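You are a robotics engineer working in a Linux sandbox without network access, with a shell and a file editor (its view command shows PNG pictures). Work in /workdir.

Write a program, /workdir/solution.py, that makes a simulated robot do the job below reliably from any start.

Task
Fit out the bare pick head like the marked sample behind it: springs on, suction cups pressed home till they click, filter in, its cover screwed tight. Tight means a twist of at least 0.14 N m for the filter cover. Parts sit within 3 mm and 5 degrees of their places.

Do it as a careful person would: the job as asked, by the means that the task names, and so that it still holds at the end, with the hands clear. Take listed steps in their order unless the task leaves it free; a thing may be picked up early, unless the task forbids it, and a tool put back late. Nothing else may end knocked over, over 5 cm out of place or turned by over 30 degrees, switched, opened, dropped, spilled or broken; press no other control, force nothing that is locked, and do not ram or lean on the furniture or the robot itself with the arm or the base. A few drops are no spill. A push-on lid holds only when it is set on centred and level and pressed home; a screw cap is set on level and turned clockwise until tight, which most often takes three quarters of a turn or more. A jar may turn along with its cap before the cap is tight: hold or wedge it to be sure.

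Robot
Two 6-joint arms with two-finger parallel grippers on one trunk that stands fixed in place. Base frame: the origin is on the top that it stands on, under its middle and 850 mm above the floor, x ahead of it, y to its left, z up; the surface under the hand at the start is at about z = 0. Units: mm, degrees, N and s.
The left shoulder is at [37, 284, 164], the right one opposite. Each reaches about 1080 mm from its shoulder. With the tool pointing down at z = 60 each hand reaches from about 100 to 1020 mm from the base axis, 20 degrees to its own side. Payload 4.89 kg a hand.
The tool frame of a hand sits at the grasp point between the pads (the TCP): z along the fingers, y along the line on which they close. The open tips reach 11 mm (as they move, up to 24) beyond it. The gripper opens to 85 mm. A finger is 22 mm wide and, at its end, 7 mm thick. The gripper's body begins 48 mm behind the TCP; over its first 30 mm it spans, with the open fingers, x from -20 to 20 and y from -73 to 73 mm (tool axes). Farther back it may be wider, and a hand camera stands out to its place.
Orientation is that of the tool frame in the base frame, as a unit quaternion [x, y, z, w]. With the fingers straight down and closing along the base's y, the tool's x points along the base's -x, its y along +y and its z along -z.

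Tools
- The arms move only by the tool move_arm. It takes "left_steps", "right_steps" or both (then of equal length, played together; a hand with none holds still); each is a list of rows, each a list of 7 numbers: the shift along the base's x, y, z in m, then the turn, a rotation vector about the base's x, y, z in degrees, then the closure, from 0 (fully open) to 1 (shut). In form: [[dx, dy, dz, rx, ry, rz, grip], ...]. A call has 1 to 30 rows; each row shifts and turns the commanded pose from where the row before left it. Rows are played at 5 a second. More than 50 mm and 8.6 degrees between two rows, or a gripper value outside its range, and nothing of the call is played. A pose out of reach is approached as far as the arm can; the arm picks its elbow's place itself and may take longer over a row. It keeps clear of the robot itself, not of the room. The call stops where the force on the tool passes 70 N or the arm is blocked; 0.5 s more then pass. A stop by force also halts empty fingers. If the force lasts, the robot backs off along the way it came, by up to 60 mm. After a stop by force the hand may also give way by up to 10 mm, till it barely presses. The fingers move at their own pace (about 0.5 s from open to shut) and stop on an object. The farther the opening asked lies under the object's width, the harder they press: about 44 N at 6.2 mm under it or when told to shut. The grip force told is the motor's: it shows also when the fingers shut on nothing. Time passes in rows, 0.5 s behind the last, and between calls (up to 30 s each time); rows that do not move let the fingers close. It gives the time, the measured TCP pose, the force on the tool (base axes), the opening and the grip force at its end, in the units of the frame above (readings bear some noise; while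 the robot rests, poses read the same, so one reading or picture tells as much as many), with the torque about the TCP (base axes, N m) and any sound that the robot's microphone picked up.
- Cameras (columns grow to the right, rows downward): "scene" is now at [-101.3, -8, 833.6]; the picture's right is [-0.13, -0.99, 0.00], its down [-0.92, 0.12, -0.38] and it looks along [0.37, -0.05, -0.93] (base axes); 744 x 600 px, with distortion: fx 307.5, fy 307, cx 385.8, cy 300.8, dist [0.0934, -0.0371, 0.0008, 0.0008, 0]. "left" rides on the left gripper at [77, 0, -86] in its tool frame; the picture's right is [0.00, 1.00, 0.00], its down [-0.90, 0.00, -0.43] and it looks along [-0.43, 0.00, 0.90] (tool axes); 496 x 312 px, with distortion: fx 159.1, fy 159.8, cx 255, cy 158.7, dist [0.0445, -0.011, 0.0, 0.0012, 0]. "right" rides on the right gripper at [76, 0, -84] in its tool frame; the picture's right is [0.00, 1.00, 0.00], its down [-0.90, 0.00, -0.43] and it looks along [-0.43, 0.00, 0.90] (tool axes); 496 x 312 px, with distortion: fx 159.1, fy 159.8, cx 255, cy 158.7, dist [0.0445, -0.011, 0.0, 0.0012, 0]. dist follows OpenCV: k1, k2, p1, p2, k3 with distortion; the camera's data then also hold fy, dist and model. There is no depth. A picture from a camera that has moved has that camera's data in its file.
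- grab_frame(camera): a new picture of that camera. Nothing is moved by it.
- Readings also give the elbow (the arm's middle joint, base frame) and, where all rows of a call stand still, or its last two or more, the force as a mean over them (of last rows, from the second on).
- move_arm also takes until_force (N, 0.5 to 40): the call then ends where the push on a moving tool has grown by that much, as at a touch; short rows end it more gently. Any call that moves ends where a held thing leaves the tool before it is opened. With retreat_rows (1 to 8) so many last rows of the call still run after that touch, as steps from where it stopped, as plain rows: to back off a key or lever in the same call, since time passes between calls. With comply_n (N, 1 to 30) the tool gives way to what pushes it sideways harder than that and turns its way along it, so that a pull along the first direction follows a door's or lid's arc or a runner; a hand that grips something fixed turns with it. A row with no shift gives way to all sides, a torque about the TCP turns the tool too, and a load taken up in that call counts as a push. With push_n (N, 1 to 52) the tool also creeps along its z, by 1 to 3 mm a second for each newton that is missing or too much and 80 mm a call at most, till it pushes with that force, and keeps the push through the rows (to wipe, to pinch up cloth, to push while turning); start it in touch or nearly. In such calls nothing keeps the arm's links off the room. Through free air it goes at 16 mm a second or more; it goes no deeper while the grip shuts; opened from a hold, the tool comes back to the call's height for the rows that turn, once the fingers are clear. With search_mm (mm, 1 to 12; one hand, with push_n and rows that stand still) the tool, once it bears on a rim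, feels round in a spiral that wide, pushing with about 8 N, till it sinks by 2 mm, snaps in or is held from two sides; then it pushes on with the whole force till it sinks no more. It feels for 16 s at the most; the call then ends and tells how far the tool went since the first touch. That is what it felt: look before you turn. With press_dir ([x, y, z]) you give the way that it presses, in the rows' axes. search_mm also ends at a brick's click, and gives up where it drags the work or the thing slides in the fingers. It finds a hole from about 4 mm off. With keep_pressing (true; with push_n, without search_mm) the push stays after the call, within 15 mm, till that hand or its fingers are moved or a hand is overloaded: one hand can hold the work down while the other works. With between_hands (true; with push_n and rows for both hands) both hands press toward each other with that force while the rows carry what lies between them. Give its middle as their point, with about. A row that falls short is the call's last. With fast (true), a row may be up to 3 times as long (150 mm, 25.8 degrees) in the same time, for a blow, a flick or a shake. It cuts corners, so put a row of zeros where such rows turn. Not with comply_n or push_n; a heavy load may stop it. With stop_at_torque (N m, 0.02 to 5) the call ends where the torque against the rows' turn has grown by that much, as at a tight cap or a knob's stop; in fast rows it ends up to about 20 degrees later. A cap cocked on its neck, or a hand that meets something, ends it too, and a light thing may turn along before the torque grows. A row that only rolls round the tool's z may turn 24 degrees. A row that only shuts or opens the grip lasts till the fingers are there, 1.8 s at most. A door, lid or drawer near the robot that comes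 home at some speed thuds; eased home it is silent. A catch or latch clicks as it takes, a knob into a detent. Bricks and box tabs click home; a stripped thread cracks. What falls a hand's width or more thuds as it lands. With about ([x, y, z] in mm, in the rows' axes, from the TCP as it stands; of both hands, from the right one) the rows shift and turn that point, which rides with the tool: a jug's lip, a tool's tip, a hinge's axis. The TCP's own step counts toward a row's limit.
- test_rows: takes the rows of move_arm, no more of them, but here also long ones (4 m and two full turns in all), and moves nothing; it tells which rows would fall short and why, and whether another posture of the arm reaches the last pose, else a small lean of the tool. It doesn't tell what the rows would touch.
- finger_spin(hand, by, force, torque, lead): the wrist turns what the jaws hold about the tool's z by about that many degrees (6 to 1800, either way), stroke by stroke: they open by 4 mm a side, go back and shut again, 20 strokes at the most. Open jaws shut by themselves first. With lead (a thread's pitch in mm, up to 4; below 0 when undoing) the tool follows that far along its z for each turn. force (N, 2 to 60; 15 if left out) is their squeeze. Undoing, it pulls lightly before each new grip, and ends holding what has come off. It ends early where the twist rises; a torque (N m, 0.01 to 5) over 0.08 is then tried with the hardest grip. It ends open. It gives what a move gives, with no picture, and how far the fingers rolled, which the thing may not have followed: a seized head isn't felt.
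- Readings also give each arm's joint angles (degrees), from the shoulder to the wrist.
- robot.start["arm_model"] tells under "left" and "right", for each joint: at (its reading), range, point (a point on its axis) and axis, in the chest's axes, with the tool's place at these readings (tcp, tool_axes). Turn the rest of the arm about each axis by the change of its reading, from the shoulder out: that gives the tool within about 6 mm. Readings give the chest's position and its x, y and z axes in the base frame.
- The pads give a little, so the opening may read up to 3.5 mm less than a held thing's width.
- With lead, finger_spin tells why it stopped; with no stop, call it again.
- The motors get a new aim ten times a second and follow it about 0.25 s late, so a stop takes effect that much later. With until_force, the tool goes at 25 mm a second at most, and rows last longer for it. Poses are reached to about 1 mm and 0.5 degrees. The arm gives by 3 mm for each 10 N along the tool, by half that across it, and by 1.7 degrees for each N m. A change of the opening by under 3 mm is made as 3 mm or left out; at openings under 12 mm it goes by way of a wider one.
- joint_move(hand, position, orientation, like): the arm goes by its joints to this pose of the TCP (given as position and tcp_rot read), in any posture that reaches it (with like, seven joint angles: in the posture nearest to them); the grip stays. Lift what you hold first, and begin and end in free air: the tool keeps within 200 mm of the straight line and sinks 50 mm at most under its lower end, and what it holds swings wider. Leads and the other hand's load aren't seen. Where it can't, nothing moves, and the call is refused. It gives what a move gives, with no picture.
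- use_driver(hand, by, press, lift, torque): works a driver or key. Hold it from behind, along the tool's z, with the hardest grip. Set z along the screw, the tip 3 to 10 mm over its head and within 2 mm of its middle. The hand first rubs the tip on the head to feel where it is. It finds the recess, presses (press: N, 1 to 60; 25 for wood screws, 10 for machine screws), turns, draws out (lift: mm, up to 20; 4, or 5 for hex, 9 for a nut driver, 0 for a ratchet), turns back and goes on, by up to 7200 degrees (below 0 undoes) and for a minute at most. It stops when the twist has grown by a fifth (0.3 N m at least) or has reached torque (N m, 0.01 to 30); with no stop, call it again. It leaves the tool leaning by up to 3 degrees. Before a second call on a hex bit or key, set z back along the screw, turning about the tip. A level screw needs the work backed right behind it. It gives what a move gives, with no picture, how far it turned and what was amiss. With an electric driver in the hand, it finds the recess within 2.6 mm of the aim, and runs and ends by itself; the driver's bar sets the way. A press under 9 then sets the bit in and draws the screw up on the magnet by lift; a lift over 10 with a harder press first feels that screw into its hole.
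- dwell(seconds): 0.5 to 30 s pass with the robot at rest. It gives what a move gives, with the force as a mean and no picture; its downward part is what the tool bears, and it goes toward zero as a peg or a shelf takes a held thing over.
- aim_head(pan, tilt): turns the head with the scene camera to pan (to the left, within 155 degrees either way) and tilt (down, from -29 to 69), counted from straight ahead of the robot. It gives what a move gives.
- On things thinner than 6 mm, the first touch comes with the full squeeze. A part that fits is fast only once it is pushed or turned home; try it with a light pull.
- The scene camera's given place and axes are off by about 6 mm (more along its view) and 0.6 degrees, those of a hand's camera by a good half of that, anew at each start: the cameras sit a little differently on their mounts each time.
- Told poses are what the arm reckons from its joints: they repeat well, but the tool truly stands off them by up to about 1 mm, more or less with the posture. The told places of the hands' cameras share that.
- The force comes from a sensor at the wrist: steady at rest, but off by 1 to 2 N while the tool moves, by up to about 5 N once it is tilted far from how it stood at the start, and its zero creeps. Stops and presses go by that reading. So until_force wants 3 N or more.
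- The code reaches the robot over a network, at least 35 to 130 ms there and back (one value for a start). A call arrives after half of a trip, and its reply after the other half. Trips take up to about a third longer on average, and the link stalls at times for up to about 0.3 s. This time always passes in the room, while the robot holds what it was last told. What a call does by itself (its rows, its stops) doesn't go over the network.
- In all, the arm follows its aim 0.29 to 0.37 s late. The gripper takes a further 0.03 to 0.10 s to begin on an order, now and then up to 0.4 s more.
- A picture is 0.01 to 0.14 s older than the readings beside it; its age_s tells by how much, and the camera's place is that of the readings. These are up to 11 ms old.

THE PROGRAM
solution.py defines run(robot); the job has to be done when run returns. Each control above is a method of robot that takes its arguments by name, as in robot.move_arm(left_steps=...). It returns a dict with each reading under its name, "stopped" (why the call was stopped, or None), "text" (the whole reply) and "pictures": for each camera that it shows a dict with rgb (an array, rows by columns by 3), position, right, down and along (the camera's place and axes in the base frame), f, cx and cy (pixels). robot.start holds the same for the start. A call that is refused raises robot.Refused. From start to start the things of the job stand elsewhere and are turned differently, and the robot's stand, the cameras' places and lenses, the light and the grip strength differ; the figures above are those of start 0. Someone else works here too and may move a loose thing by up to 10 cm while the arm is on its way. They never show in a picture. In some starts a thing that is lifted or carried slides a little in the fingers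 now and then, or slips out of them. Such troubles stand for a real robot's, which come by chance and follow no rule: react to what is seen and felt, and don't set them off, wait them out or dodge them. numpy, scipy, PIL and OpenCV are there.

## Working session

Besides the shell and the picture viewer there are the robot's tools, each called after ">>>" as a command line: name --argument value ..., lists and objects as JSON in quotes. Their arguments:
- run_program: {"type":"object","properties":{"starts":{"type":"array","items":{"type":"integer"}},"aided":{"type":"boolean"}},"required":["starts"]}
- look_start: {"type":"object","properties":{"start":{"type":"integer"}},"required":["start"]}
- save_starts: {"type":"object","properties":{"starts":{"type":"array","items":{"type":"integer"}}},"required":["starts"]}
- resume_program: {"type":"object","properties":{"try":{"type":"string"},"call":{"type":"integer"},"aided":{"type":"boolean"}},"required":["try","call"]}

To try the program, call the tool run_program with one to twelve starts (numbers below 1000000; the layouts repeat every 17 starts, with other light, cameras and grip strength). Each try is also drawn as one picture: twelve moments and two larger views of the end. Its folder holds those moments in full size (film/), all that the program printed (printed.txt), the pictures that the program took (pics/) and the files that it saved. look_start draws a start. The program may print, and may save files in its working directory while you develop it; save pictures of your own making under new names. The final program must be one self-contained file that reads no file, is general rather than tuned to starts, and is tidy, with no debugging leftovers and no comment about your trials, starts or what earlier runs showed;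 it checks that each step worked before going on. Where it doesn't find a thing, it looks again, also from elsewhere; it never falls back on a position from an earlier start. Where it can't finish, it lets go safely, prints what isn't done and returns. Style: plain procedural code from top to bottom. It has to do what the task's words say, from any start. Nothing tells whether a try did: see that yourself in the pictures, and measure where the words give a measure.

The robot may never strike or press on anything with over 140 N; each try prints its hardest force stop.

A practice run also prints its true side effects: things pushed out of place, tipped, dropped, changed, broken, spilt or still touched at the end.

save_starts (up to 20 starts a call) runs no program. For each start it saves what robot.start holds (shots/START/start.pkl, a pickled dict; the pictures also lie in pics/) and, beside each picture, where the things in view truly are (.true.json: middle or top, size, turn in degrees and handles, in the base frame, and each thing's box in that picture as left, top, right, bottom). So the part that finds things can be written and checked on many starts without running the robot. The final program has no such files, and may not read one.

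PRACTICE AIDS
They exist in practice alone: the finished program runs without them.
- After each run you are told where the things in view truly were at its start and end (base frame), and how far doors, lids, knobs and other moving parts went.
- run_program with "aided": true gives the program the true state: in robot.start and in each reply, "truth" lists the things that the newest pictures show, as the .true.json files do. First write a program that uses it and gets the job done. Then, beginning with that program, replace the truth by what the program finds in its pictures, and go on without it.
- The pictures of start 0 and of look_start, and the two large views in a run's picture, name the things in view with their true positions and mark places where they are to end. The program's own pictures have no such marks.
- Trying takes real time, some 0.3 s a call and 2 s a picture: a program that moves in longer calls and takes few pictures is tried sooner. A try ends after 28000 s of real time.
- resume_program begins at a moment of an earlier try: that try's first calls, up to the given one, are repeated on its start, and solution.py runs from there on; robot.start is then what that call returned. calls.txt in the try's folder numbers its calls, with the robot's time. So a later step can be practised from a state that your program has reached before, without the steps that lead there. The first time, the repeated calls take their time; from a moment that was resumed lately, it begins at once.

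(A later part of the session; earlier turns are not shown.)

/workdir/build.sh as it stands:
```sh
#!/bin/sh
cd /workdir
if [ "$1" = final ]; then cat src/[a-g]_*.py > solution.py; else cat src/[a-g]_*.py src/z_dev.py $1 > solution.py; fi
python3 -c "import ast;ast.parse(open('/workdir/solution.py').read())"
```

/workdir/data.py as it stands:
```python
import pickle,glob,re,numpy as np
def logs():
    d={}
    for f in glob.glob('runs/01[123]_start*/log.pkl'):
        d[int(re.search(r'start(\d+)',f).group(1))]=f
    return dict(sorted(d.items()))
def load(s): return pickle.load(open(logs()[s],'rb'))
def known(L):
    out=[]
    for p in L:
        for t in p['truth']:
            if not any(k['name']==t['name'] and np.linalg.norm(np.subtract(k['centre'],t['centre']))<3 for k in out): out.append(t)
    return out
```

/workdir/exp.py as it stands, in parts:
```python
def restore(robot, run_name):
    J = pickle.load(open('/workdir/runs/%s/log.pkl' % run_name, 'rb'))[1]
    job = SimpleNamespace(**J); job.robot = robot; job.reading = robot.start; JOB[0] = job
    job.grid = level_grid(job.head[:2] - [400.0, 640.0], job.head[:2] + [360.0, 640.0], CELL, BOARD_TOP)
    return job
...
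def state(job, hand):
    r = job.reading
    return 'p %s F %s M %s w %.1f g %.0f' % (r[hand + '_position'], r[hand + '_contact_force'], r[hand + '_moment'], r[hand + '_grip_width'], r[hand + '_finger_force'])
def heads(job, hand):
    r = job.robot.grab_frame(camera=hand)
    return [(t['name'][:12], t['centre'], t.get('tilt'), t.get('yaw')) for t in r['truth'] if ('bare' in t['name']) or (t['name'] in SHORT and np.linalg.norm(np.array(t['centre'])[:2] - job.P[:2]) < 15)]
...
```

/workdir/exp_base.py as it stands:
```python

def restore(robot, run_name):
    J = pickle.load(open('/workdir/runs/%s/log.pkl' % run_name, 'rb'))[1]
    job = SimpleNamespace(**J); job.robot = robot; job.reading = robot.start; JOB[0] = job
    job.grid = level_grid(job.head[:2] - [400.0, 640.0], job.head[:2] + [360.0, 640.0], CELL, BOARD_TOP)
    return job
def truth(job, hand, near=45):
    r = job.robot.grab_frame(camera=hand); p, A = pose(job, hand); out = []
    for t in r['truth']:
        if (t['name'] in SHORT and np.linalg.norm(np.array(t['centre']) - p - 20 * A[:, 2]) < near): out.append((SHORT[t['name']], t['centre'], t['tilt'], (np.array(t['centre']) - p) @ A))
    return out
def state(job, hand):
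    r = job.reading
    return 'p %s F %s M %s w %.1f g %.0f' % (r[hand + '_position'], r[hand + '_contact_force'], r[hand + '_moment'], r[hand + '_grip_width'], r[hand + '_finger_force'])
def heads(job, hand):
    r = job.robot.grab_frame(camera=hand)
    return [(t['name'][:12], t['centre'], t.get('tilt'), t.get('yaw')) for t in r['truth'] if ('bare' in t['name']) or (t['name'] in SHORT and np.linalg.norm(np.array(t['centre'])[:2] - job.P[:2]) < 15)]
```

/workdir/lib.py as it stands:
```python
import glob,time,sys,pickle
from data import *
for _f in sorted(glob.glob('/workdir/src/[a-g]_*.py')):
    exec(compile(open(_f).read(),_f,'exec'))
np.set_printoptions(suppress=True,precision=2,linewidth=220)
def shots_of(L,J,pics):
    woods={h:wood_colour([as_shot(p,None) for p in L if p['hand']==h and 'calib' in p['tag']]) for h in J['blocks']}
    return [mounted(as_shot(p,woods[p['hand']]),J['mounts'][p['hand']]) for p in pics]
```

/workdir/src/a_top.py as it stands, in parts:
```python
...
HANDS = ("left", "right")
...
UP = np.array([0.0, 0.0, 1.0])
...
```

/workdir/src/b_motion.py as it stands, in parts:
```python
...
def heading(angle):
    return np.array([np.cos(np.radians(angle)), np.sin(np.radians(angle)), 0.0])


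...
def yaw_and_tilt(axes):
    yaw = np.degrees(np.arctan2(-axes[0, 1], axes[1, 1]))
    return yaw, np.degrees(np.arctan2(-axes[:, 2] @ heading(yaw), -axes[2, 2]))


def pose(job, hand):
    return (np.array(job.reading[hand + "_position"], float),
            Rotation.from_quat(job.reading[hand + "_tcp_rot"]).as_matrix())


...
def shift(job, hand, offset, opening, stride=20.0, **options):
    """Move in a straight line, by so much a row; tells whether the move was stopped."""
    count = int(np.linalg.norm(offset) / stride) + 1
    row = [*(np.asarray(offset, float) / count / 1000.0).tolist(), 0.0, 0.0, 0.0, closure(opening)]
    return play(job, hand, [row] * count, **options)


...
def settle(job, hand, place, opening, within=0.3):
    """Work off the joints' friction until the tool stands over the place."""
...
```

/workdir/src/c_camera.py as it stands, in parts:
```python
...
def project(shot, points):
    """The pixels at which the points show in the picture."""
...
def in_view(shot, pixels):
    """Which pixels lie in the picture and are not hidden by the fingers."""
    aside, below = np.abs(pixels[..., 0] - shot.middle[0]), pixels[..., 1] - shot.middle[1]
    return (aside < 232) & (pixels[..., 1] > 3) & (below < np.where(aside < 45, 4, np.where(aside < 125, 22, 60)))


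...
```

```bash
cd /workdir; for s in 35 47 50; do echo == $s; grep -v "inspect .* None at" runs/057_start$s/notes.txt | cut -c1-260 | head -48; done
```

```text
== 35
 #5-32 t31 calibrate left -> None [-0.3 -1.6 -4.8 -0.2 -0.3  0.2] [275.3  50.1  28.   89.8 200.1  44.5]
 #32-58 t59 calibrate right -> None [-4.8 -2.9 -6.1 -0.3 -0.1 -0.5] [275.9  49.4  28.   90.1 199.2  43.5]
 #58-105 t103 survey 0 -> None board ([299.1 289.6   8. ] 96.0) spots [(178, -160, 392), (237, -124, 416), (319, -221, 420), (117, 223, 516), (249, 403, 192), (294, 240, 256), (301, 289, 172), (353, -81, 844), (294, 334, 0)]
  #105-108 t113 inspect left -> True <spring [293.4 241.9  23. ] [0. 0. 1.]> at [293.4 241.9]
  #108-115 t125 pick left <spring <spring [293.4 241.9  23. ] [0. 0. 1.]>> -> True <spring [ 0.4  0.  24.8] 0.0> w 14.0 F 22 yaw -15 tilt -0
     # 117 ['mount'] move_arm  ['heard: thud, thud'] []
DROP spring at [297.8 219.8 150. ]
  # 119 mount RAISED Mishap('dropped') []
 #124-127 t137 is_on left spring 78.0 -> False dev 
 #127-174 t180 survey 1 -> None board ([299.1 289.6   8. ] 96.0) spots [(178, -161, 392), (237, -124, 412), (319, -221, 412), (117, 222, 536), (224, 216, 368), (250, 404, 188), (300, 288, 208), (353, -81, 852), (303, 244, 0), (294, 334, 0)]
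  #176-179 t197 inspect left -> True <spring [299.9 289.1  23. ] [0. 0. 1.]> at [299.9 289.1]
  #179-186 t210 pick left <spring <spring [299.9 289.1  23. ] [0. 0. 1.]>> -> True <spring [ 0.7 -0.  24.3] 0.0> w 14.0 F 22 yaw 0 tilt -0
     # 188 ['mount'] move_arm  ['heard: thud'] []
DROP spring at [294.  159.7 150. ]
  # 190 mount RAISED Mishap('dropped') []
 #195-198 t223 is_on left spring 78.0 -> False dev 
 #198-269 t292 survey 2 -> None board ([299.1 289.6   8. ] 96.0) spots [(176, -160, 404), (238, -125, 404), (318, -221, 412), (109, 505, 188), (116, 220, 352), (223, 216, 380), (249, 404, 188), (352, -81, 812), (303, 244, 0), (299, 289, 0), (294, 334, 0)]
  #288-291 t324 inspect left -> True <spring [249.2 404.3  15. ] [0. 0. 1.]> at [249.2 404.3]
  #291-298 t336 pick left <spring <spring [249.2 404.3  15. ] [0. 0. 1.]>> -> True <spring [-1.6 -0.  23.6] -12.0> w 13.6 F 15 yaw 0 tilt 12
  #298-300 t340 carry left 50.0 -> [276.6 124.2  66.4] yaw -75 tilt 12
     # 301 true in hand spr [-0.7  0.2 22.4] tilt 1 model [-1.6 -0.  23.6]
 #298-310 t357 mount left 78.0 -> None stops [70, 65]
 #310-313 t358 is_on left spring 78.0 -> True dev 
  #313-316 t361 inspect left -> True <filter [117.1 220.4  13. ] [0. 0. 1.]> at [117.1 220.4]
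  #316-319 t364 inspect left -> True <spring [225.2 217.5   6.8] [0.9 0.4 0. ]> at [225.2 217.5]
  #319-328 t383 pick left <spring <spring [225.2 217.5   6.8] [0.9 0.4 0. ]>> -> True <spring [-4.6 -0.  22.1] 40.0> w 14.0 F 22 yaw 26 tilt 50
  #328-330 t388 carry left 50.0 -> [258.1  75.4  57. ] yaw -0 tilt -40
     # 331 true in hand spr [-3.7 -0.3 23.2] tilt 2 model [-4.6 -0.  22.1]
 #328-337 t401 mount left 26.0 -> None stops [60, 58]
 #337-340 t404 is_on left spring 26.0 -> True dev 
  #342-345 t416 inspect right -> True <cover [353.  -81.2  19. ] [0. 0. 1.]> at [353.  -81.2]
  #345-348 t420 inspect right -> True <cup [ 175.9 -160.4   10.5] [0. 0. 1.]> at [ 175.9 -160.4]
  #348-351 t422 inspect right -> True <cup [ 237.2 -124.5   10.5] [0. 0. 1.]> at [ 237.2 -124.5]
  #351-354 t425 inspect right -> True <cup [ 318.1 -221.    10.5] [0. 0. 1.]> at [ 318.1 -221. ]
  # 354 fetch RAISED Mishap('no spring is to be seen within reach') 
 #356-359 t432 is_on right spring -26.0 -> False dev 
 #359-406 t473 survey 1 -> None board ([299.1 289.6   8. ] 96.0) spots [(178, -161, 380), (236, -124, 432), (319, -221, 408), (95, 340, 180), (105, -352, 424), (117, 359, 316), (117, 223, 508), (125, -470, 224), (353, -80, 788), (303, 244, 0), (299, 289, 0), (
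  #461-464 t506 inspect left -> True <filter [116.6 220.5  13. ] [0. 0. 1.]> at [116.6 220.5]
  #466-469 t518 inspect right -> True <cover [353.2 -81.6  19. ] [0. 0. 1.]> at [353.2 -81.6]
  #469-475 t523 inspect right -> True <cup [ 176.  -160.3   10.5] [0. 0. 1.]> at [ 176.  -160.3]
  #475-478 t526 inspect right -> True <cup [ 318.1 -221.    10.5] [0. 0. 1.]> at [ 318.1 -221. ]
  #478-481 t529 inspect right -> True <cup [ 236.7 -124.6   10.5] [0. 0. 1.]> at [ 236.7 -124.6]
  # 481 fetch RAISED Mishap('no spring is to be seen within reach') 
 #483-486 t536 is_on right spring -26.0 -> False dev 
 #486-557 t606 survey 2 -> None board ([299.1 289.6   8. ] 96.0) spots [(176, -160, 440), (238, -125, 400), (318, -221, 432), (109, 505, 192), (116, 220, 332), (352, -81, 808), (303, 244, 0), (299, 289, 0), (294, 334, 0)]
  #571-574 t632 inspect left -> True <filter [116.6 220.6  13. ] [0. 0. 1.]> at [116.6 220.6]
  #576-579 t644 inspect right -> True <cover [353.1 -81.3  19. ] [0. 0. 1.]> at [353.1 -81.3]
  #579-582 t647 inspect right -> True <cup [ 236.9 -124.5   10.5] [0. 0. 1.]> at [ 236.9 -124.5]
== 47
 #6-33 t32 calibrate left -> None [ 0.9  1.   8.4  0.3 -0.  -0.1] [275.9  99.9  28.   89.9 199.8  44.3]
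 #33-60 t60 calibrate right -> None [ 0.4 -1.  -0.8 -0.   0.1  0.1] [276.4 100.2  28.   89.7 199.6  44.1]
 #60-116 t103 survey 0 -> None board ([109.1 208.4   8. ] 126.0) spots [(100, -57, 384), (129, -221, 344), (152, -6, 420), (82, 249, 376), (122, 224, 316), (151, 156, 208), (243, 254, 380), (340, -44, 964), (135, 171, 0), (109, 208, 0)]
  #116-119 t114 inspect left -> True <spring [150.1 157.   23. ] [0. 0. 1.]> at [150.1 157. ]
  #119-129 t128 pick left <spring <spring [150.1 157.   23. ] [0. 0. 1.]>> -> True <spring [-0.2  0.  24.3] 0.0> w 14.0 F 17 yaw -45 tilt 0
  #129-131 t130 carry left 50.0 -> [276.8 178.3  67.3] yaw -60 tilt -0
     # 132 true in hand spr [ 0.6 -0.6 23.7] tilt 1 model [-0.2  0.  24.3]
 #129-144 t148 mount left 78.0 -> None stops [70, 67]
 #144-147 t150 is_on left spring 78.0 -> True dev 
  #147-153 t154 inspect left -> True <spring [121.9 221.9  23. ] [0. 0. 1.]> at [121.9 221.9]
  #153-160 t164 pick left <spring <spring [121.9 221.9  23. ] [0. 0. 1.]>> -> True <spring [-1.9 -0.  23.8] -12.0> w 13.6 F 16 yaw -45 tilt 12
     # 162 ['mount'] move_arm  ['heard: thud'] []
DROP spring at [244.1 121.2 150. ]
  # 164 mount RAISED Mishap('dropped') []
 #169-172 t177 is_on left spring 26.0 -> False dev 
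 #172-228 t216 survey 1 -> None board ([109.1 208.4   8. ] 126.0) spots [(100, -57, 388), (129, -221, 348), (152, -6, 424), (82, 249, 364), (231, 81, 660), (243, 254, 376), (340, -44, 948), (135, 171, 0), (109, 208, 0)]
  #230-236 t235 inspect left -> True <spring [ 83.6 245.9  23. ] [0. 0. 1.]> at [ 83.6 245.9]
  #236-244 t246 pick left <spring <spring [ 83.6 245.9  23. ] [0. 0. 1.]>> -> True <spring [-2.9  0.  23.5] -22.0> w 13.6 F 17 yaw -60 tilt 22
DROP spring at [278.2 120.3 150. ]
  # 248 mount RAISED Mishap('dropped') []
 #253-256 t259 is_on left spring 26.0 -> False dev 
 #256-327 t321 survey 2 -> None board ([109.1 208.4   8. ] 126.0) spots [(101, -57, 384), (128, -219, 420), (151, -5, 380), (230, 90, 1316), (243, 253, 372), (340, -44, 856), (135, 171, 0), (109, 208, 0), (82, 244, 0)]
  #339-342 t350 inspect left -> True <filter [244.  254.4  13. ] [0. 0. 1.]> at [244.  254.4]
  #344-347 t361 inspect right -> True <cover [341.  -43.8  19. ] [0. 0. 1.]> at [341.  -43.8]
  #349-355 t375 inspect left -> True <cover [230.1  87.5  16.5] [-0. -1.  0.]> at [230.1  87.5]
  #357-360 t387 inspect right -> True <cup [152.6  -6.1  10.5] [0. 0. 1.]> at [152.6  -6.1]
  #360-363 t389 inspect right -> True <cup [101.1 -57.3  10.5] [0. 0. 1.]> at [101.1 -57.3]
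  #363-366 t393 inspect right -> True <cup [ 129.1 -219.4   10.5] [0. 0. 1.]> at [ 129.1 -219.4]
  # 366 fetch RAISED Mishap('no spring is to be seen within reach') 
 #368-371 t399 is_on right spring 26.0 -> False dev 
 #371-447 t461 survey 3 -> None board ([109.1 208.4   8. ] 126.0) spots [(100, -57, 356), (128, -219, 404), (152, -6, 384), (-29, 562, 2116), (230, 90, 1316), (243, 253, 360), (341, -43, 900), (135, 171, 0), (109, 208, 0), (82, 244, 0)]
  #456-459 t482 inspect left -> True <filter [244.  254.4  13. ] [0. 0. 1.]> at [244.  254.4]
  #461-464 t493 inspect right -> True <cover [341.  -43.6  19. ] [0. 0. 1.]> at [341.  -43.6]
  #466-469 t506 inspect left -> True <cover [229.9  87.2  16.5] [ 0. -1.  0.]> at [229.9  87.2]
  #477-480 t525 inspect right -> True <cup [101.  -57.2  10.5] [0. 0. 1.]> at [101.  -57.2]
  #480-483 t528 inspect right -> True <cup [152.8  -6.1  10.5] [0. 0. 1.]> at [152.8  -6.1]
  #483-486 t531 inspect right -> True <cup [ 129.  -219.4   10.5] [0. 0. 1.]> at [ 129.  -219.4]
  # 486 fetch RAISED Mishap('no spring is to be seen within reach') 
 #488-491 t538 is_on right spring 26.0 -> False dev 
 #491-562 t606 survey 4 -> None board ([109.1 208.4   8. ] 126.0) spots [(101, -58, 360), (128, -219, 436), (152, -5, 392), (-23, 328, 2108), (57, -328, 584), (98, 523, 1260), (230, 90, 1312), (243, 253, 372), (340, -42, 932), (445, 601, 1012), (571, 578, 536)
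  #571-574 t625 inspect left -> True <filter [244.  254.5  13. ] [0. 0. 1.]> at [244.  254.5]
  #602-605 t666 inspect right -> True <cover [341.1 -43.6  19. ] [0. 0. 1.]> at [341.1 -43.6]
  #607-616 t684 inspect left -> True <spring [422.6 620.7   6.8] [1. 0. 0.]> at [422.6 620.7]
  #616-616 t684 pick left <spring <spring [422.6 620.7   6.8] [1. 0. 0.]>> -> False 
  #616-616 t684 pick left <spring <spring [422.6 620.7   6.8] [1. 0. 0.]>> -> False 
  #618-618 t691 inspect right -> False <spring [422.6 620.7   6.8] [1. 0. 0.]> at [422.6 620.7]
  #624-630 t709 inspect left -> True <cover [229.7  86.6  16.5] [ 0. -1.  0.]> at [229.7  86.6]
  #630-636 t715 inspect left -> True <cover [231.4 108.   16.5] [0.2 1.  0. ]> at [231.4 108. ]
== 50
 #5-29 t25 calibrate left -> None [-2.5  1.4 -4.4 -0.1 -0.2  0.2] [225.3  -0.   28.   90.  199.4  43.7]
 #29-55 t52 calibrate right -> None [1.2 4.4 1.1 0.7 0.2 0.4] [226.    0.3  28.   89.9 199.1  43.7]
 #55-99 t91 survey 0 -> None board ([194.7 234.8   8. ] 90.0) spots [(162, -79, 404), (209, -334, 432), (252, -188, 420), (49, 266, 368), (189, 197, 192), (188, -72, 88), (188, -14, 88), (188, 0, 88), (188, 17, 88), (205, 141, 488), (286, -242, 928), (306, 284
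  #99-102 t101 inspect left -> True <spring [189.4 198.4  23. ] [0. 0. 1.]> at [189.4 198.4]
  #102-109 t113 pick left <spring <spring [189.4 198.4  23. ] [0. 0. 1.]>> -> True <spring [ 1.  -0.  24.3] 0.0> w 13.5 F 16 yaw -30 tilt 0
DROP spring at [226.7  77.4 150. ]
  # 113 mount RAISED Mishap('dropped') []
 #118-121 t124 is_on left spring 78.0 -> False dev 
 #121-165 t162 survey 1 -> None board ([194.7 234.8   8. ] 90.0) spots [(162, -78, 424), (210, -335, 400), (252, -188, 420), (49, 266, 372), (188, -72, 88), (188, 12, 252), (211, 141, 792), (286, -243, 960), (306, 283, 184), (194, 189, 0), (194, 234, 0), (194,
  #176-179 t189 inspect left -> True <spring [307.1 283.   15. ] [0. 0. 1.]> at [307.1 283. ]
  #179-186 t201 pick left <spring <spring [307.1 283.   15. ] [0. 0. 1.]>> -> True <spring [ 0.6  0.  25.4] 0.0> w 14.0 F 18 yaw 0 tilt 0
  #186-188 t204 carry left 50.0 -> [226.5  77.8  68.4] yaw -60 tilt -0
     # 189 true in hand spr [ 1.6 -0.2 25.1] tilt 1 model [ 0.6  0.  25.4]
 #186-201 t222 mount left 78.0 -> None stops [72, 68]
 #201-204 t224 is_on left spring 78.0 -> True dev 
  #221-224 t261 inspect left -> True <filter [ 50.8 265.4  13. ] [0. 0. 1.]> at [ 50.8 265.4]
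  #224-230 t267 inspect left -> True <spring [222.4 141.6  15. ] [0. 0. 1.]> at [222.4 141.6]
  #230-230 t267 pick left <spring <spring [222.4 141.6  15. ] [0. 0. 1.]>> -> False 
  #230-237 t280 pick left <spring <spring [222.4 141.6  15. ] [0. 0. 1.]>> -> True <spring [ 3.3  0.  27.6] -32.0> w 13.3 F 16 yaw -0 tilt 32
   #237-239 t286 carry left 14.0 -> [125.2  98.   36.7] yaw -75 tilt 32
  #237-243 t292 put_down left -> None 
  #243-246 t295 inspect left -> True <spring [121.1 115.4  15. ] [0. 0. 1.]> at [121.1 115.4]
  #246-253 t305 pick left <spring <spring [121.1 115.4  15. ] [0. 0. 1.]>> -> True <spring [ 0.3  0.  24.1] 0.0> w 14.0 F 17 yaw -60 tilt -0
  #253-255 t307 carry left 50.0 -> [226.2  26.1  67.1] yaw -60 tilt -0
     # 256 true in hand spr [ 0.7 -0.5 24. ] tilt 180 model [ 0.3  0.  24.1]
 #253-262 t320 mount left 26.0 -> None stops [70, 67]
 #262-265 t322 is_on left spring 26.0 -> True dev 
  #265-268 t324 inspect left -> True <spring [206.6 140.6   6.8] [0.1 1.  0. ]> at [206.6 140.6]
  #268-268 t324 pick left <spring <spring [206.6 140.6   6.8] [0.1 1.  0. ]>> -> False 
  #268-275 t338 pick left <spring <spring [206.6 140.6   6.8] [0.1 1.  0. ]>> -> True <spring [-3.  -0.  20.4] -90.0> w 14.0 F 18 yaw -98 tilt -0
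   #275-277 t342 carry left 14.0 -> [123.3 116.3  27.2] yaw -150 tilt -0
  #275-281 t349 put_down left -> None 
  #281-287 t356 inspect left -> True <spring [124.2 117.1   6.8] [0.9 0.5 0. ]> at [124.2 117.1]
  #287-301 t376 pick left <spring <spring [124.2 117.1   6.8] [0.9 0.5 0. ]>> -> True <spring [-0.7  0.  21.7] -70.0> w 14.0 F 17 yaw -150 tilt -20
DROP spring at [239.6 -19.3 150. ]
  # 305 mount RAISED Mishap('dropped') []
 #310-313 t393 is_on left spring -26.0 -> False dev 
 #313-357 t432 survey 1 -> None board ([194.7 234.8   8. ] 90.0) spots [(162, -79, 408), (210, -334, 404), (253, -188, 432), (49, 266, 368), (188, -24, 128), (188, 5, 144), (188, 36, 68), (273, -20, 328), (286, -243, 912), (194, 189, 0), (194, 234, 0), (194, 2
  #374-377 t474 inspect right -> True <spring [272.9 -20.4   6.8] [-1.  0.  0.]> at [272.9 -20.4]
  #377-386 t496 pick right <spring <spring [272.9 -20.4   6.8] [-1.  0.  0.]>> -> True <spring [-1.7  0.  22.3] -70.0> w 13.3 F 16 yaw 178 tilt -20
  #386-389 t506 carry right 50.0 -> [246.4 -25.7  52.2] yaw -0 tilt 70
     # 399 ['mount'] move_arm stopped in row 10 (right hand): it sank and bears again, or is held from two sides [] ['the right tool went since the first touch: [7.7, 1.6, -27.4]']
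 #386-402 t525 mount right -26.0 -> None stops [83, 53]
 #402-405 t528 is_on right spring -26.0 -> False dev 
 #407-410 t533 is_on right spring -26.0 -> False dev 
 #410-484 t586 survey 2 -> None board ([194.7 234.8   8. ] 90.0) spots [(162, -79, 392), (211, -335, 436), (254, -189, 408), (50, 266, 592), (287, -243, 948), (194, 189, 0), (194, 234, 0), (194, 279, 0)]
  #496-499 t607 inspect left -> True <filter [ 50.5 265.5  13. ] [0. 0. 1.]> at [ 50.5 265.5]
  #502-505 t620 inspect right -> True <cover [ 288.7 -243.4   19. ] [0. 0. 1.]> at [ 288.7 -243.4]
```

```bash
cd /workdir; sed -n 377,405p runs/057_start50/calls.txt | cut -c1-260; cat show.py | head -30; ls runs/057_start50/pics | sed -n 1,3p
```

```text
377 474.2 s grab_frame
378 476.1 s test_rows
379 483.6 s move_arm
380 486.6 s move_arm
381 486.6 s grab_frame
382 487.6 s move_arm
383 491.8 s move_arm
384 493.6 s move_arm
385 494.8 s move_arm
386 495.9 s move_arm
387 496.0 s test_rows
388 502.7 s move_arm
389 505.5 s move_arm
390 505.6 s grab_frame
391 506.4 s move_arm
392 507.3 s move_arm
393 508.1 s move_arm
394 509.0 s move_arm
395 509.8 s move_arm
396 510.7 s move_arm
397 511.5 s move_arm
398 514.9 s move_arm
399 521.3 s move_arm
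400 522.4 s move_arm
401 523.8 s move_arm
402 525.0 s move_arm
403 525.2 s test_rows
404 528.2 s move_arm
405 528.3 s grab_frame
# show.py run n1 n2 ... : crops round the fingertips, enlarged
import sys,pickle,numpy as np,cv2
L,J=pickle.load(open('runs/%s/log.pkl'%sys.argv[1],'rb'))
x0,y0,x1,y1,k,cols=map(int,sys.argv[2].split(','))
ns=list(map(int,sys.argv[3:]))
ims=[]
for p in L:
    if p['n'] in ns or not ns:
        im=cv2.resize(p['rgb'][y0:y1,x0:x1,::-1],None,fx=k,fy=k,interpolation=cv2.INTER_CUBIC).copy()
        cv2.putText(im,str(p['n']),(4,16),0,0.6,(0,255,0),2); ims.append(im)
while len(ims)%cols: ims.append(ims[0]*0)
cv2.imwrite('view/a.png',np.vstack([np.hstack(ims[i:i+cols]) for i in range(0,len(ims),cols)]))
000_left.json
000_left.png
000_right.json
```

```bash
cd /workdir; python - <<'E'
import pickle,numpy as np
L,J=pickle.load(open('runs/057_start50/log.pkl','rb'))
for p in L:
    if 370<=p['n']<=412: print(p['n'],p['tag'],p['tool'][0],p['width'],p['held'],[(t['name'],t['centre'],t.get('tilt')) for t in p['truth'] if 'spring' in t['name']])
E
python show.py 057_start50 130,40,380,260,2,3 377 381 390 405 410
```

```text
371 fetch/inspect [265.3  21.6 100.8] 30.4 None []
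377 fetch/inspect [297.2 -88.6 103.5] 29.9 None []
381 fetch/pick [280.3 -21.4  80.7] 26.0 None []
390 mount/sight_head [246.1 -25.  101.5] 13.3 namespace(kind='spring', middle=array([-1.71070398,  0.        , 22.26509717]), lean=np.float64(-69.99999999999999)) []
405 is_on [298.8 -28.9 128.8] 29.6 None [('spindle spring', [225.0, 78.0, 43.0], 0), ('spindle spring', [225.0, 26.0, 43.0], 180), ('spindle spring', [231.0, -16.0, 35.0], 90)]
410 is_on [253.1  41.7 128.3] 29.6 None [('spindle spring', [225.0, 78.0, 43.0], 0), ('spindle spring', [225.0, 26.0, 43.0], 180), ('spindle spring', [231.0, -16.0, 35.0], 90)]
```

View /workdir/view/a.png

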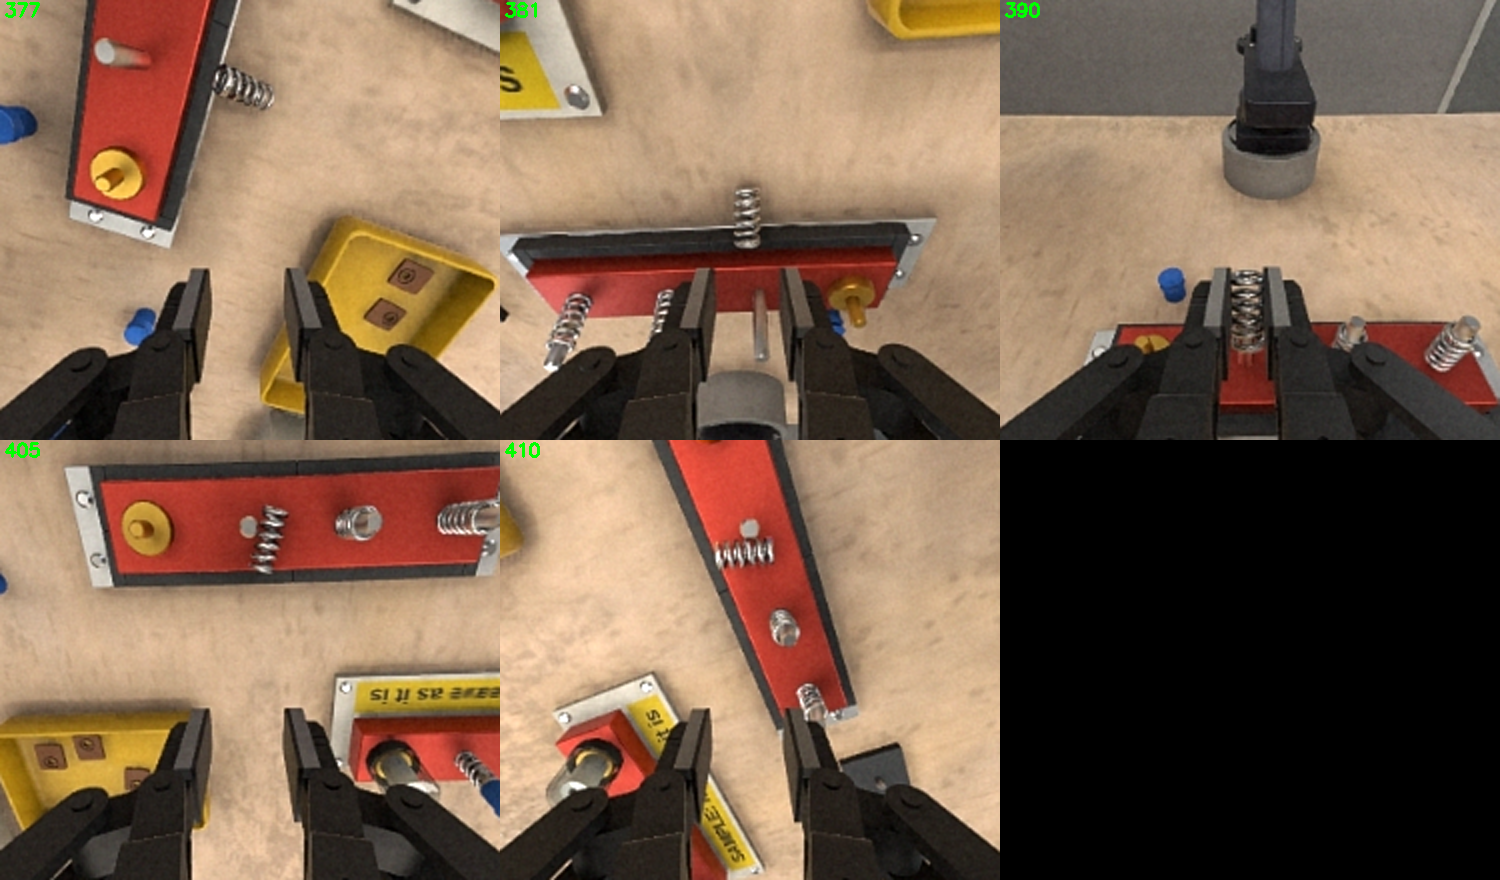

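```bash
cd /workdir; grep -l "DROP" runs/*/notes.txt > /tmp/forced.txt; for f in runs/*/notes.txt; do grep -q "^$f$" /tmp/forced.txt && continue; grep -H "left the tool\|slipped\|not in the fingers" $f | cut -c1-230; done | tail -60; grep -H "slipped\|not in the fingers" runs/053*/printed.txt
```

```text
runs/022_start57/notes.txt:   # 204 pick RAISED Mishap('the cup is not in the fingers')
runs/030_start73/notes.txt:     # 111 ['carry'] move_arm stopped in row 8 (left hand): the held thing left the tool; the commanded pose is now the measured one ['heard: thud']
runs/030_start73/notes.txt:   # 111 carry RAISED Mishap('the left hand did not get where it was sent (stopped in row 8 (left hand): the held thing left the tool; the commanded pose is now the measured one)')
runs/030_start73/notes.txt:     # 175 ['carry'] move_arm stopped in row 3 (left hand): the held thing left the tool; the commanded pose is now the measured one []
runs/030_start73/notes.txt:   # 175 carry RAISED Mishap('the left hand did not get where it was sent (stopped in row 3 (left hand): the held thing left the tool; the commanded pose is now the measured one)')
runs/030_start81/notes.txt:   # 263 pick RAISED Mishap('the cup is not in the fingers')
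runs/030_start82/notes.txt:     # 141 ['carry'] move_arm stopped in row 10 (left hand): the held thing left the tool; the commanded pose is now the measured one ['heard: thud']
runs/030_start82/notes.txt:   # 141 carry RAISED Mishap('the left hand did not get where it was sent (stopped in row 10 (left hand): the held thing left the tool; the commanded pose is now the measured one)')
runs/030_start82/notes.txt:   # 326 pick RAISED Mishap('the cup is not in the fingers')
runs/048_start93/notes.txt:   # 193 pick RAISED Mishap('the cup is not in the fingers')
runs/052_start96/notes.txt:     # 186 ['carry'] move_arm stopped in row 16 (left hand): the held thing left the tool ['heard: thud'] []
runs/052_start96/notes.txt:   # 186 carry RAISED Mishap('the left hand did not get where it was sent (stopped in row 16 (left hand): the held thing left the tool; the commanded pose is now the measured one)') 
```

```bash
cd /workdir; python - <<'E'
import pickle,numpy as np,cv2
from lib import *
ims=[]
for d,c in (('057_start35',(298,169,14)),('057_start47',(226,90,7)),('055_start38',(275,0,28))):
    L,J=pickle.load(open('runs/%s/log.pkl'%d,'rb'))
    if d=='055_start38':
        T=[t['centre'] for p in L[-40:] for t in p['truth'] if 'suction' in t['name'] and 30<t['centre'][2]<50]; print(T[:1]); c=T[0]
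    cand=[p for p in L[-120:]]
    shots=shots_of(L,J,cand)
    sc=[]
    for s in shots:
        px=project(s,np.array(c,float)); sc.append(np.linalg.norm(s.origin-c) if in_view(s,px) else 1e9)
    row=[]
    for i in np.argsort(sc)[[0,3,6,10]]:
        s=shots[i]; px=project(s,np.array(c,float))
        im=cv2.getRectSubPix(s.rgb,(90,70),tuple(map(float,px))); row.append(cv2.resize(im,None,fx=4,fy=4,interpolation=cv2.INTER_CUBIC))
    ims.append(np.hstack(row))
cv2.imwrite('view/a.png',np.uint8(np.clip(np.vstack(ims),0,1)*255)[...,::-1])
E
```

```text
[[282.0, 48.0, 38.0]]
```

View /workdir/view/a.png

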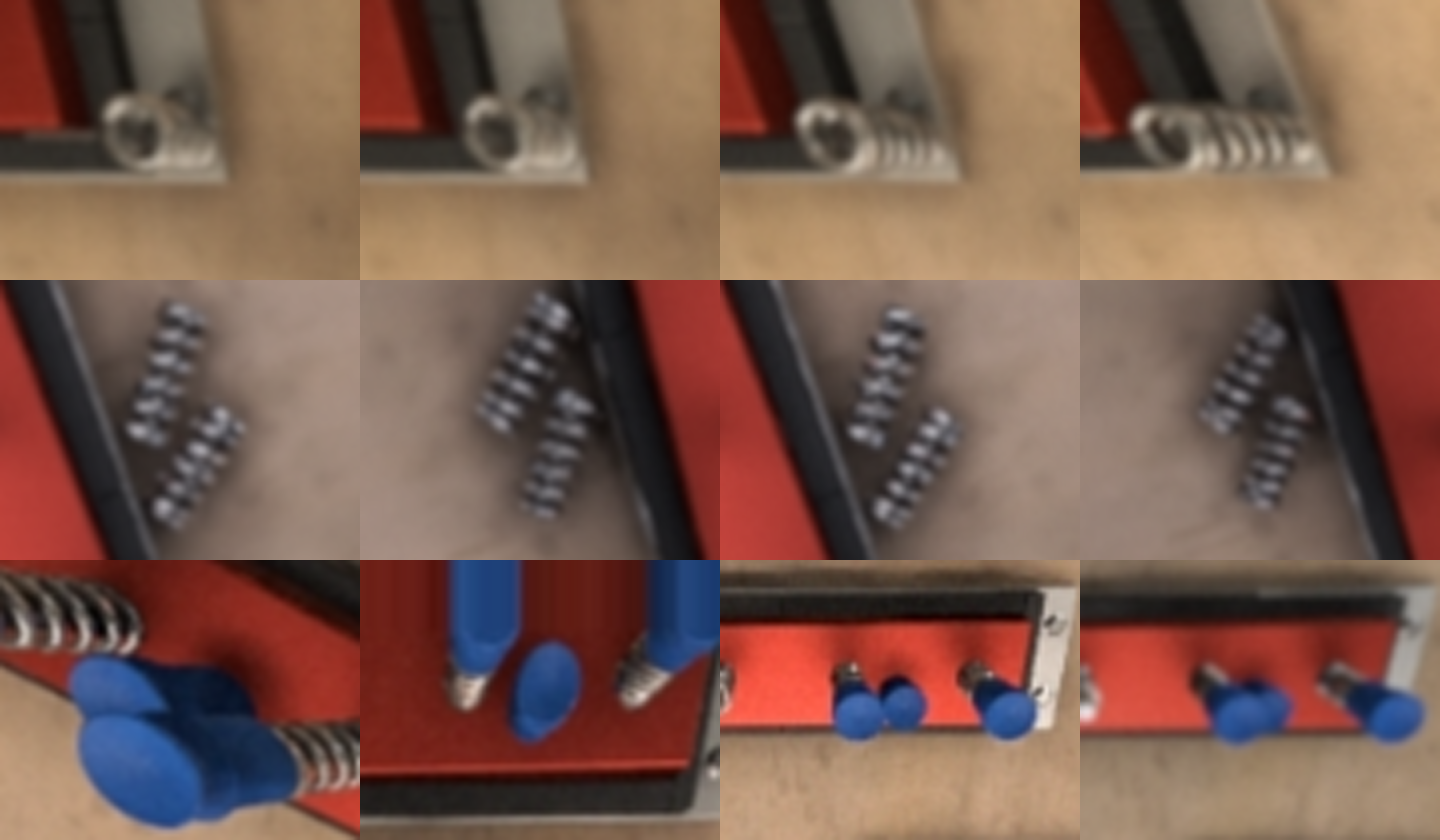

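```bash
cd /workdir; cat > e4.py <<'E'
def _run(robot):
    job = restore(robot, '057_start50'); job.clicked=False
    hand = [h for h in HANDS if job.reading[h+'_grip_width']<20][0]; job.active=hand
    p0, axes = pose(job,hand); sh=7.0; job.P=p0+22*axes[:,2]; yaw=yaw_and_tilt(axes)[0]
    print(state(job,hand), yaw_and_tilt(axes), heads(job,hand))
    for up in (0,3):
      place=p0+up*UP
      settle(job,hand,place,sh)
      for turn in (0,90,180,270):
        t0=job.reading['t']
        t=shift(job,hand,7*heading(yaw+turn),sh,1.0,until_force=3.0)
        d=pose(job,hand)[0]-place; s=state(job,hand)
        shift(job,hand,-d,sh)
        print(up,turn,t,'%.1f'%np.hypot(*d[:2]),s,'%.1fs'%(job.reading['t']-t0), pose(job,hand)[0]-place)
    print(heads(job,hand))
E
cat exp_base.py e4.py > exp.py; ./build.sh exp.py; sed -n 194,202p runs/057_start50/calls.txt; sed -n 330,338p runs/057_start35/calls.txt
```

```text
194 208.5 s move_arm
195 209.4 s move_arm
196 210.2 s move_arm
197 216.9 s move_arm
198 218.3 s move_arm
199 219.4 s move_arm
200 220.8 s move_arm
201 222.1 s move_arm
202 222.2 s test_rows
330 388.0 s move_arm
331 388.1 s grab_frame
332 389.0 s move_arm
333 395.8 s move_arm
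334 397.2 s move_arm
335 398.3 s move_arm
336 399.8 s move_arm
337 401.2 s move_arm
338 401.4 s test_rows
```

>>> resume_program --try "057_start50" --call 198 --aided true

```text
start 50: the program ran to its end; ended at 237 s after 19 calls; force stops 0; side effects: ph spring0 is still touched; picture: runs/058_start50/film.png
truly, at the start (base frame, mm): spindle spring middle [306.0, 283.0, 15.0], turned 60.0 degrees; spindle spring middle [189.0, 198.0, 23.0], turned 106.0 degrees; spindle spring middle [208.0, 145.0, 7.0], turned 173.0 degrees; suction cup middle [162.0, -79.0, 10.0], turned -67.0 degrees; suction cup middle [253.0, -189.0, 10.0], turned -104.0 degrees; suction cup middle [211.0, -335.0, 10.0], turned -92.0 degrees; filter cover middle [287.0, -243.0, 19.0], turned -109.0 degrees; main switch middle [478.0, -295.0, 66.0], turned to 90.0 degrees (shut 0.0, open 90.0); start button middle [412.0, -295.0, 62.0], slid to -0.0 (shut 0.0, open 4.0); speed dial middle [478.0, -375.0, 66.0], turned to 0.0 degrees (shut -60.0, open 60.0); stop button middle [412.0, -375.0, 62.0], slid to -0.0 (shut 0.0, open 4.0); tarnished contact middle [415.0, -125.0, 5.0], turned 80.0 degrees; yellow rework tray middle [400.0, -140.0, 14.0], turned -90.0 degrees; tarnished contact middle [388.0, -189.0, 5.0], turned 86.0 degrees; tarnished contact middle [380.0, -157.0, 5.0], turned -90.0 degrees; tarnished contact middle [415.0, -91.0, 5.0], turned -95.0 degrees
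truly, at the end (base frame, mm): spindle spring middle [225.0, 79.0, 46.0], turned 9.0 degrees; spindle spring middle [222.0, 142.0, 15.0], turned -108.0 degrees; spindle spring middle [208.0, 145.0, 7.0], turned 173.0 degrees; filter cartridge middle [50.0, 266.0, 13.0], turned 3.0 degrees; suction cup middle [162.0, -79.0, 10.0], turned -67.0 degrees; suction cup middle [253.0, -189.0, 10.0], turned -104.0 degrees; suction cup middle [211.0, -335.0, 10.0], turned -92.0 degrees; filter cover middle [287.0, -243.0, 19.0], turned -109.0 degrees; bare pick head middle [225.0, 0.0, 37.0], turned -90.0 degrees; peg board middle [195.0, 235.0, 9.0], turned -90.0 degrees; tarnished contact middle [415.0, -91.0, 5.0], turned -95.0 degrees; tarnished contact middle [415.0, -125.0, 5.0], turned 80.0 degrees; yellow rework tray middle [400.0, -140.0, 14.0], turned -90.0 degrees; tarnished contact middle [380.0, -157.0, 5.0], turned -90.0 degrees; tarnished contact middle [388.0, -189.0, 5.0], turned 86.0 degrees; emergency stop middle [410.0, -560.0, 78.0], slid to 0.0 (shut 0.0, open 8.0)
truly, parts that move: main switch turns from 0 (shut) to 90 (open) degrees: 90 at the start, 90 to 90 on the way, 90 at the end; start button slides from 0 (shut) to 4 (open) mm: -0 at the start, -0 to -0 on the way, -0 at the end; speed dial turns from -60 (shut) to 60 (open) degrees: 0 at the start, 0 to 0 on the way, 0 at the end; stop button slides from 0 (shut) to 4 (open) mm: -0 at the start, -0 to -0 on the way, -0 at the end; emergency stop slides from 0 (shut) to 8 (open) mm: 0 at the start, 0 to 0 on the way, 0 at the end; hood lamp switch turns from 0 (shut) to 90 (open) degrees: 90 at the start, 90 to 90 on the way, 90 at the end; direction switch turns from -45 (shut) to 45 (open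) degrees: 45 at the start, 45 to 45 on the way, 45 at the end; zero button slides from 0 (shut) to 4 (open) mm: -0 at the start, -0 to -0 on the way, -0 at the end
p [226.0, 77.0, 68.3] F [0.6, -0.5, 0.8] M [0.05, 0.05, 0.01] w 14.0 g 18 (np.float64(-60.10084508570502), np.float64(-0.11471195580126951)) [('spindle spri', [225.0, 78.0, 43.0], 0, 0.0), ('bare pick he', [225.0, 0.0, 37.0], 0, -90.0)]
0 0 True 1.4 p [226.7, 75.8, 68.2] F [0.3, 0.5, 0.5] M [0.03, 0.07, -0.01] w 14.0 g 18 2.6s [-0.3 -0.5  0.1]
0 90 True 0.7 p [226.6, 77.4, 68.3] F [0.4, 0.1, 0.1] M [0.0, 0.04, -0.01] w 14.0 g 17 2.2s [0.6 0.3 0. ]
0 180 True 1.2 p [225.6, 78.1, 68.6] F [0.6, -0.4, 0.0] M [0.03, 0.03, -0.01] w 14.0 g 18 2.2s [-0.6 -0.1  0. ]
0 270 True 1.3 p [224.9, 76.3, 68.2] F [0.8, -0.2, 0.3] M [0.03, 0.1, -0.02] w 14.0 g 18 2.2s [ 0.   0.2 -0.1]
3 0 True 1.7 p [227.1, 75.7, 71.3] F [0.3, -0.1, 0.1] M [0.01, 0.05, -0.02] w 13.5 g 17 2.2s [-0.2 -0.2  0.1]
3 90 True 0.4 p [226.3, 77.2, 71.2] F [1.0, -1.1, 0.1] M [0.01, 0.01, -0.01] w 13.5 g 17 2.2s [ 0.3  0.2 -0.1]
3 180 True 0.3 p [226.0, 77.3, 71.2] F [1.0, -0.4, 0.4] M [-0.02, 0.06, -0.02] w 13.5 g 16 2.0s [ 0.   0.3 -0.1]
3 270 True 1.2 p [225.1, 76.2, 71.2] F [1.3, 0.4, 0.3] M [-0.03, 0.04, -0.02] w 13.5 g 17 2.2s [ 0.1 -0.1 -0.1]
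[('spindle spri', [225.0, 79.0, 46.0], 0, 9.0), ('bare pick he', [225.0, 0.0, 37.0], 0, -90.0)]
```

>>> resume_program --try "057_start50" --call 399 --aided true

```text
start 50: the program ran to its end; ended at 549 s after 25 calls; force stops 0; side effects: ph spring2 is still touched; picture: runs/059_start50/film.png
truly, at the start (base frame, mm): spindle spring middle [306.0, 283.0, 15.0], turned 60.0 degrees; spindle spring middle [189.0, 198.0, 23.0], turned 106.0 degrees; spindle spring middle [208.0, 145.0, 7.0], turned 173.0 degrees; suction cup middle [162.0, -79.0, 10.0], turned -67.0 degrees; suction cup middle [253.0, -189.0, 10.0], turned -104.0 degrees; suction cup middle [211.0, -335.0, 10.0], turned -92.0 degrees; filter cover middle [287.0, -243.0, 19.0], turned -109.0 degrees; main switch middle [478.0, -295.0, 66.0], turned to 90.0 degrees (shut 0.0, open 90.0); start button middle [412.0, -295.0, 62.0], slid to -0.0 (shut 0.0, open 4.0); speed dial middle [478.0, -375.0, 66.0], turned to 0.0 degrees (shut -60.0, open 60.0); stop button middle [412.0, -375.0, 62.0], slid to -0.0 (shut 0.0, open 4.0); tarnished contact middle [415.0, -125.0, 5.0], turned 80.0 degrees; yellow rework tray middle [400.0, -140.0, 14.0], turned -90.0 degrees; tarnished contact middle [388.0, -189.0, 5.0], turned 86.0 degrees; tarnished contact middle [380.0, -157.0, 5.0], turned -90.0 degrees; tarnished contact middle [415.0, -91.0, 5.0], turned -95.0 degrees
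truly, at the end (base frame, mm): spindle spring middle [224.0, 78.0, 43.0], turned 0.0 degrees; spindle spring middle [225.0, 26.0, 43.0], turned 177.0 degrees; spindle spring middle [242.0, -23.0, 48.0], turned -40.0 degrees; filter cartridge middle [50.0, 266.0, 13.0], turned 3.0 degrees; suction cup middle [162.0, -79.0, 10.0], turned -67.0 degrees; suction cup middle [253.0, -189.0, 10.0], turned -104.0 degrees; filter cover middle [287.0, -243.0, 19.0], turned -109.0 degrees; bare pick head middle [224.0, 0.0, 37.0], turned -90.0 degrees; tarnished contact middle [415.0, -91.0, 5.0], turned -95.0 degrees; tarnished contact middle [380.0, -157.0, 5.0], turned -90.0 degrees; yellow rework tray middle [400.0, -140.0, 14.0], turned -90.0 degrees; tarnished contact middle [415.0, -125.0, 5.0], turned 80.0 degrees; tarnished contact middle [388.0, -189.0, 5.0], turned 86.0 degrees; peg board middle [195.0, 235.0, 9.0], turned -90.0 degrees; copper contact middle [390.0, 356.0, 5.0], turned 81.0 degrees; copper contact middle [420.0, 354.0, 5.0], turned 97.0 degrees
truly, parts that move: main switch turns from 0 (shut) to 90 (open) degrees: 90 at the start, 90 to 90 on the way, 90 at the end; start button slides from 0 (shut) to 4 (open) mm: -0 at the start, -0 to -0 on the way, -0 at the end; speed dial turns from -60 (shut) to 60 (open) degrees: 0 at the start, 0 to 0 on the way, 0 at the end; stop button slides from 0 (shut) to 4 (open) mm: -0 at the start, -0 to -0 on the way, -0 at the end; emergency stop slides from 0 (shut) to 8 (open) mm: 0 at the start, 0 to 0 on the way, 0 at the end; parts scale tare button slides from 0 (shut) to 2 (open) mm: -0 at the start, -0 to -0 on the way, -0 at the end; hood lamp switch turns from 0 (shut) to 90 (open) degrees: 90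 at the start, 90 to 90 on the way, 90 at the end
p [255.1, -23.7, 53.3] F [-0.4, -0.5, 1.0] M [0.04, 0.12, -0.08] w 13.3 g 16 (np.float64(-1.0780538199324248), np.float64(72.75337651036344)) [('spindle spri', [242.0, -24.0, 44.0], 32, -40.0), ('bare pick he', [225.0, 0.0, 37.0], 0, -90.0)]
0 0 False 6.8 p [261.9, -23.6, 53.1] F [-0.9, -0.4, -1.0] M [0.01, 0.07, -0.06] w 13.3 g 16 3.1s [ 0.2 -0.1 -0.1]
0 90 False 6.5 p [255.7, -17.2, 53.4] F [-0.4, -1.0, -0.9] M [0.05, 0.15, -0.14] w 13.3 g 16 2.9s [-0.3  0.4 -0.1]
0 180 True 0.7 p [254.8, -23.1, 53.1] F [-0.3, 0.0, -1.4] M [0.03, 0.16, -0.04] w 13.3 g 16 2.0s [-0.1 -0.3  0. ]
0 270 False 7.0 p [254.9, -30.7, 53.2] F [-0.5, 0.2, -1.4] M [0.0, 0.16, 0.03] w 13.3 g 16 2.9s [-0.1 -0.3  0. ]
3 0 False 6.7 p [261.8, -23.8, 56.1] F [-0.7, -0.3, -1.2] M [0.05, 0.11, -0.04] w 13.3 g 16 2.9s [0.3 0.2 0.4]
3 90 False 7.0 p [255.6, -16.7, 56.7] F [-1.0, -0.9, -1.2] M [0.06, 0.09, -0.12] w 13.3 g 16 2.9s [-0.4  0.4  0.4]
3 180 True 0.6 p [254.7, -23.3, 56.9] F [1.1, 0.3, -1.6] M [0.02, 0.18, -0.02] w 13.3 g 16 2.2s [ 0.  -0.5 -0.5]
3 270 False 7.5 p [254.7, -31.2, 55.5] F [-0.7, 0.1, -1.5] M [0.02, 0.15, 0.01] w 13.3 g 16 2.9s [0.3 0.2 0.2]
[('spindle spri', [242.0, -23.0, 48.0], 33, -40.0), ('bare pick he', [224.0, 0.0, 37.0], 0, -90.0)]
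```

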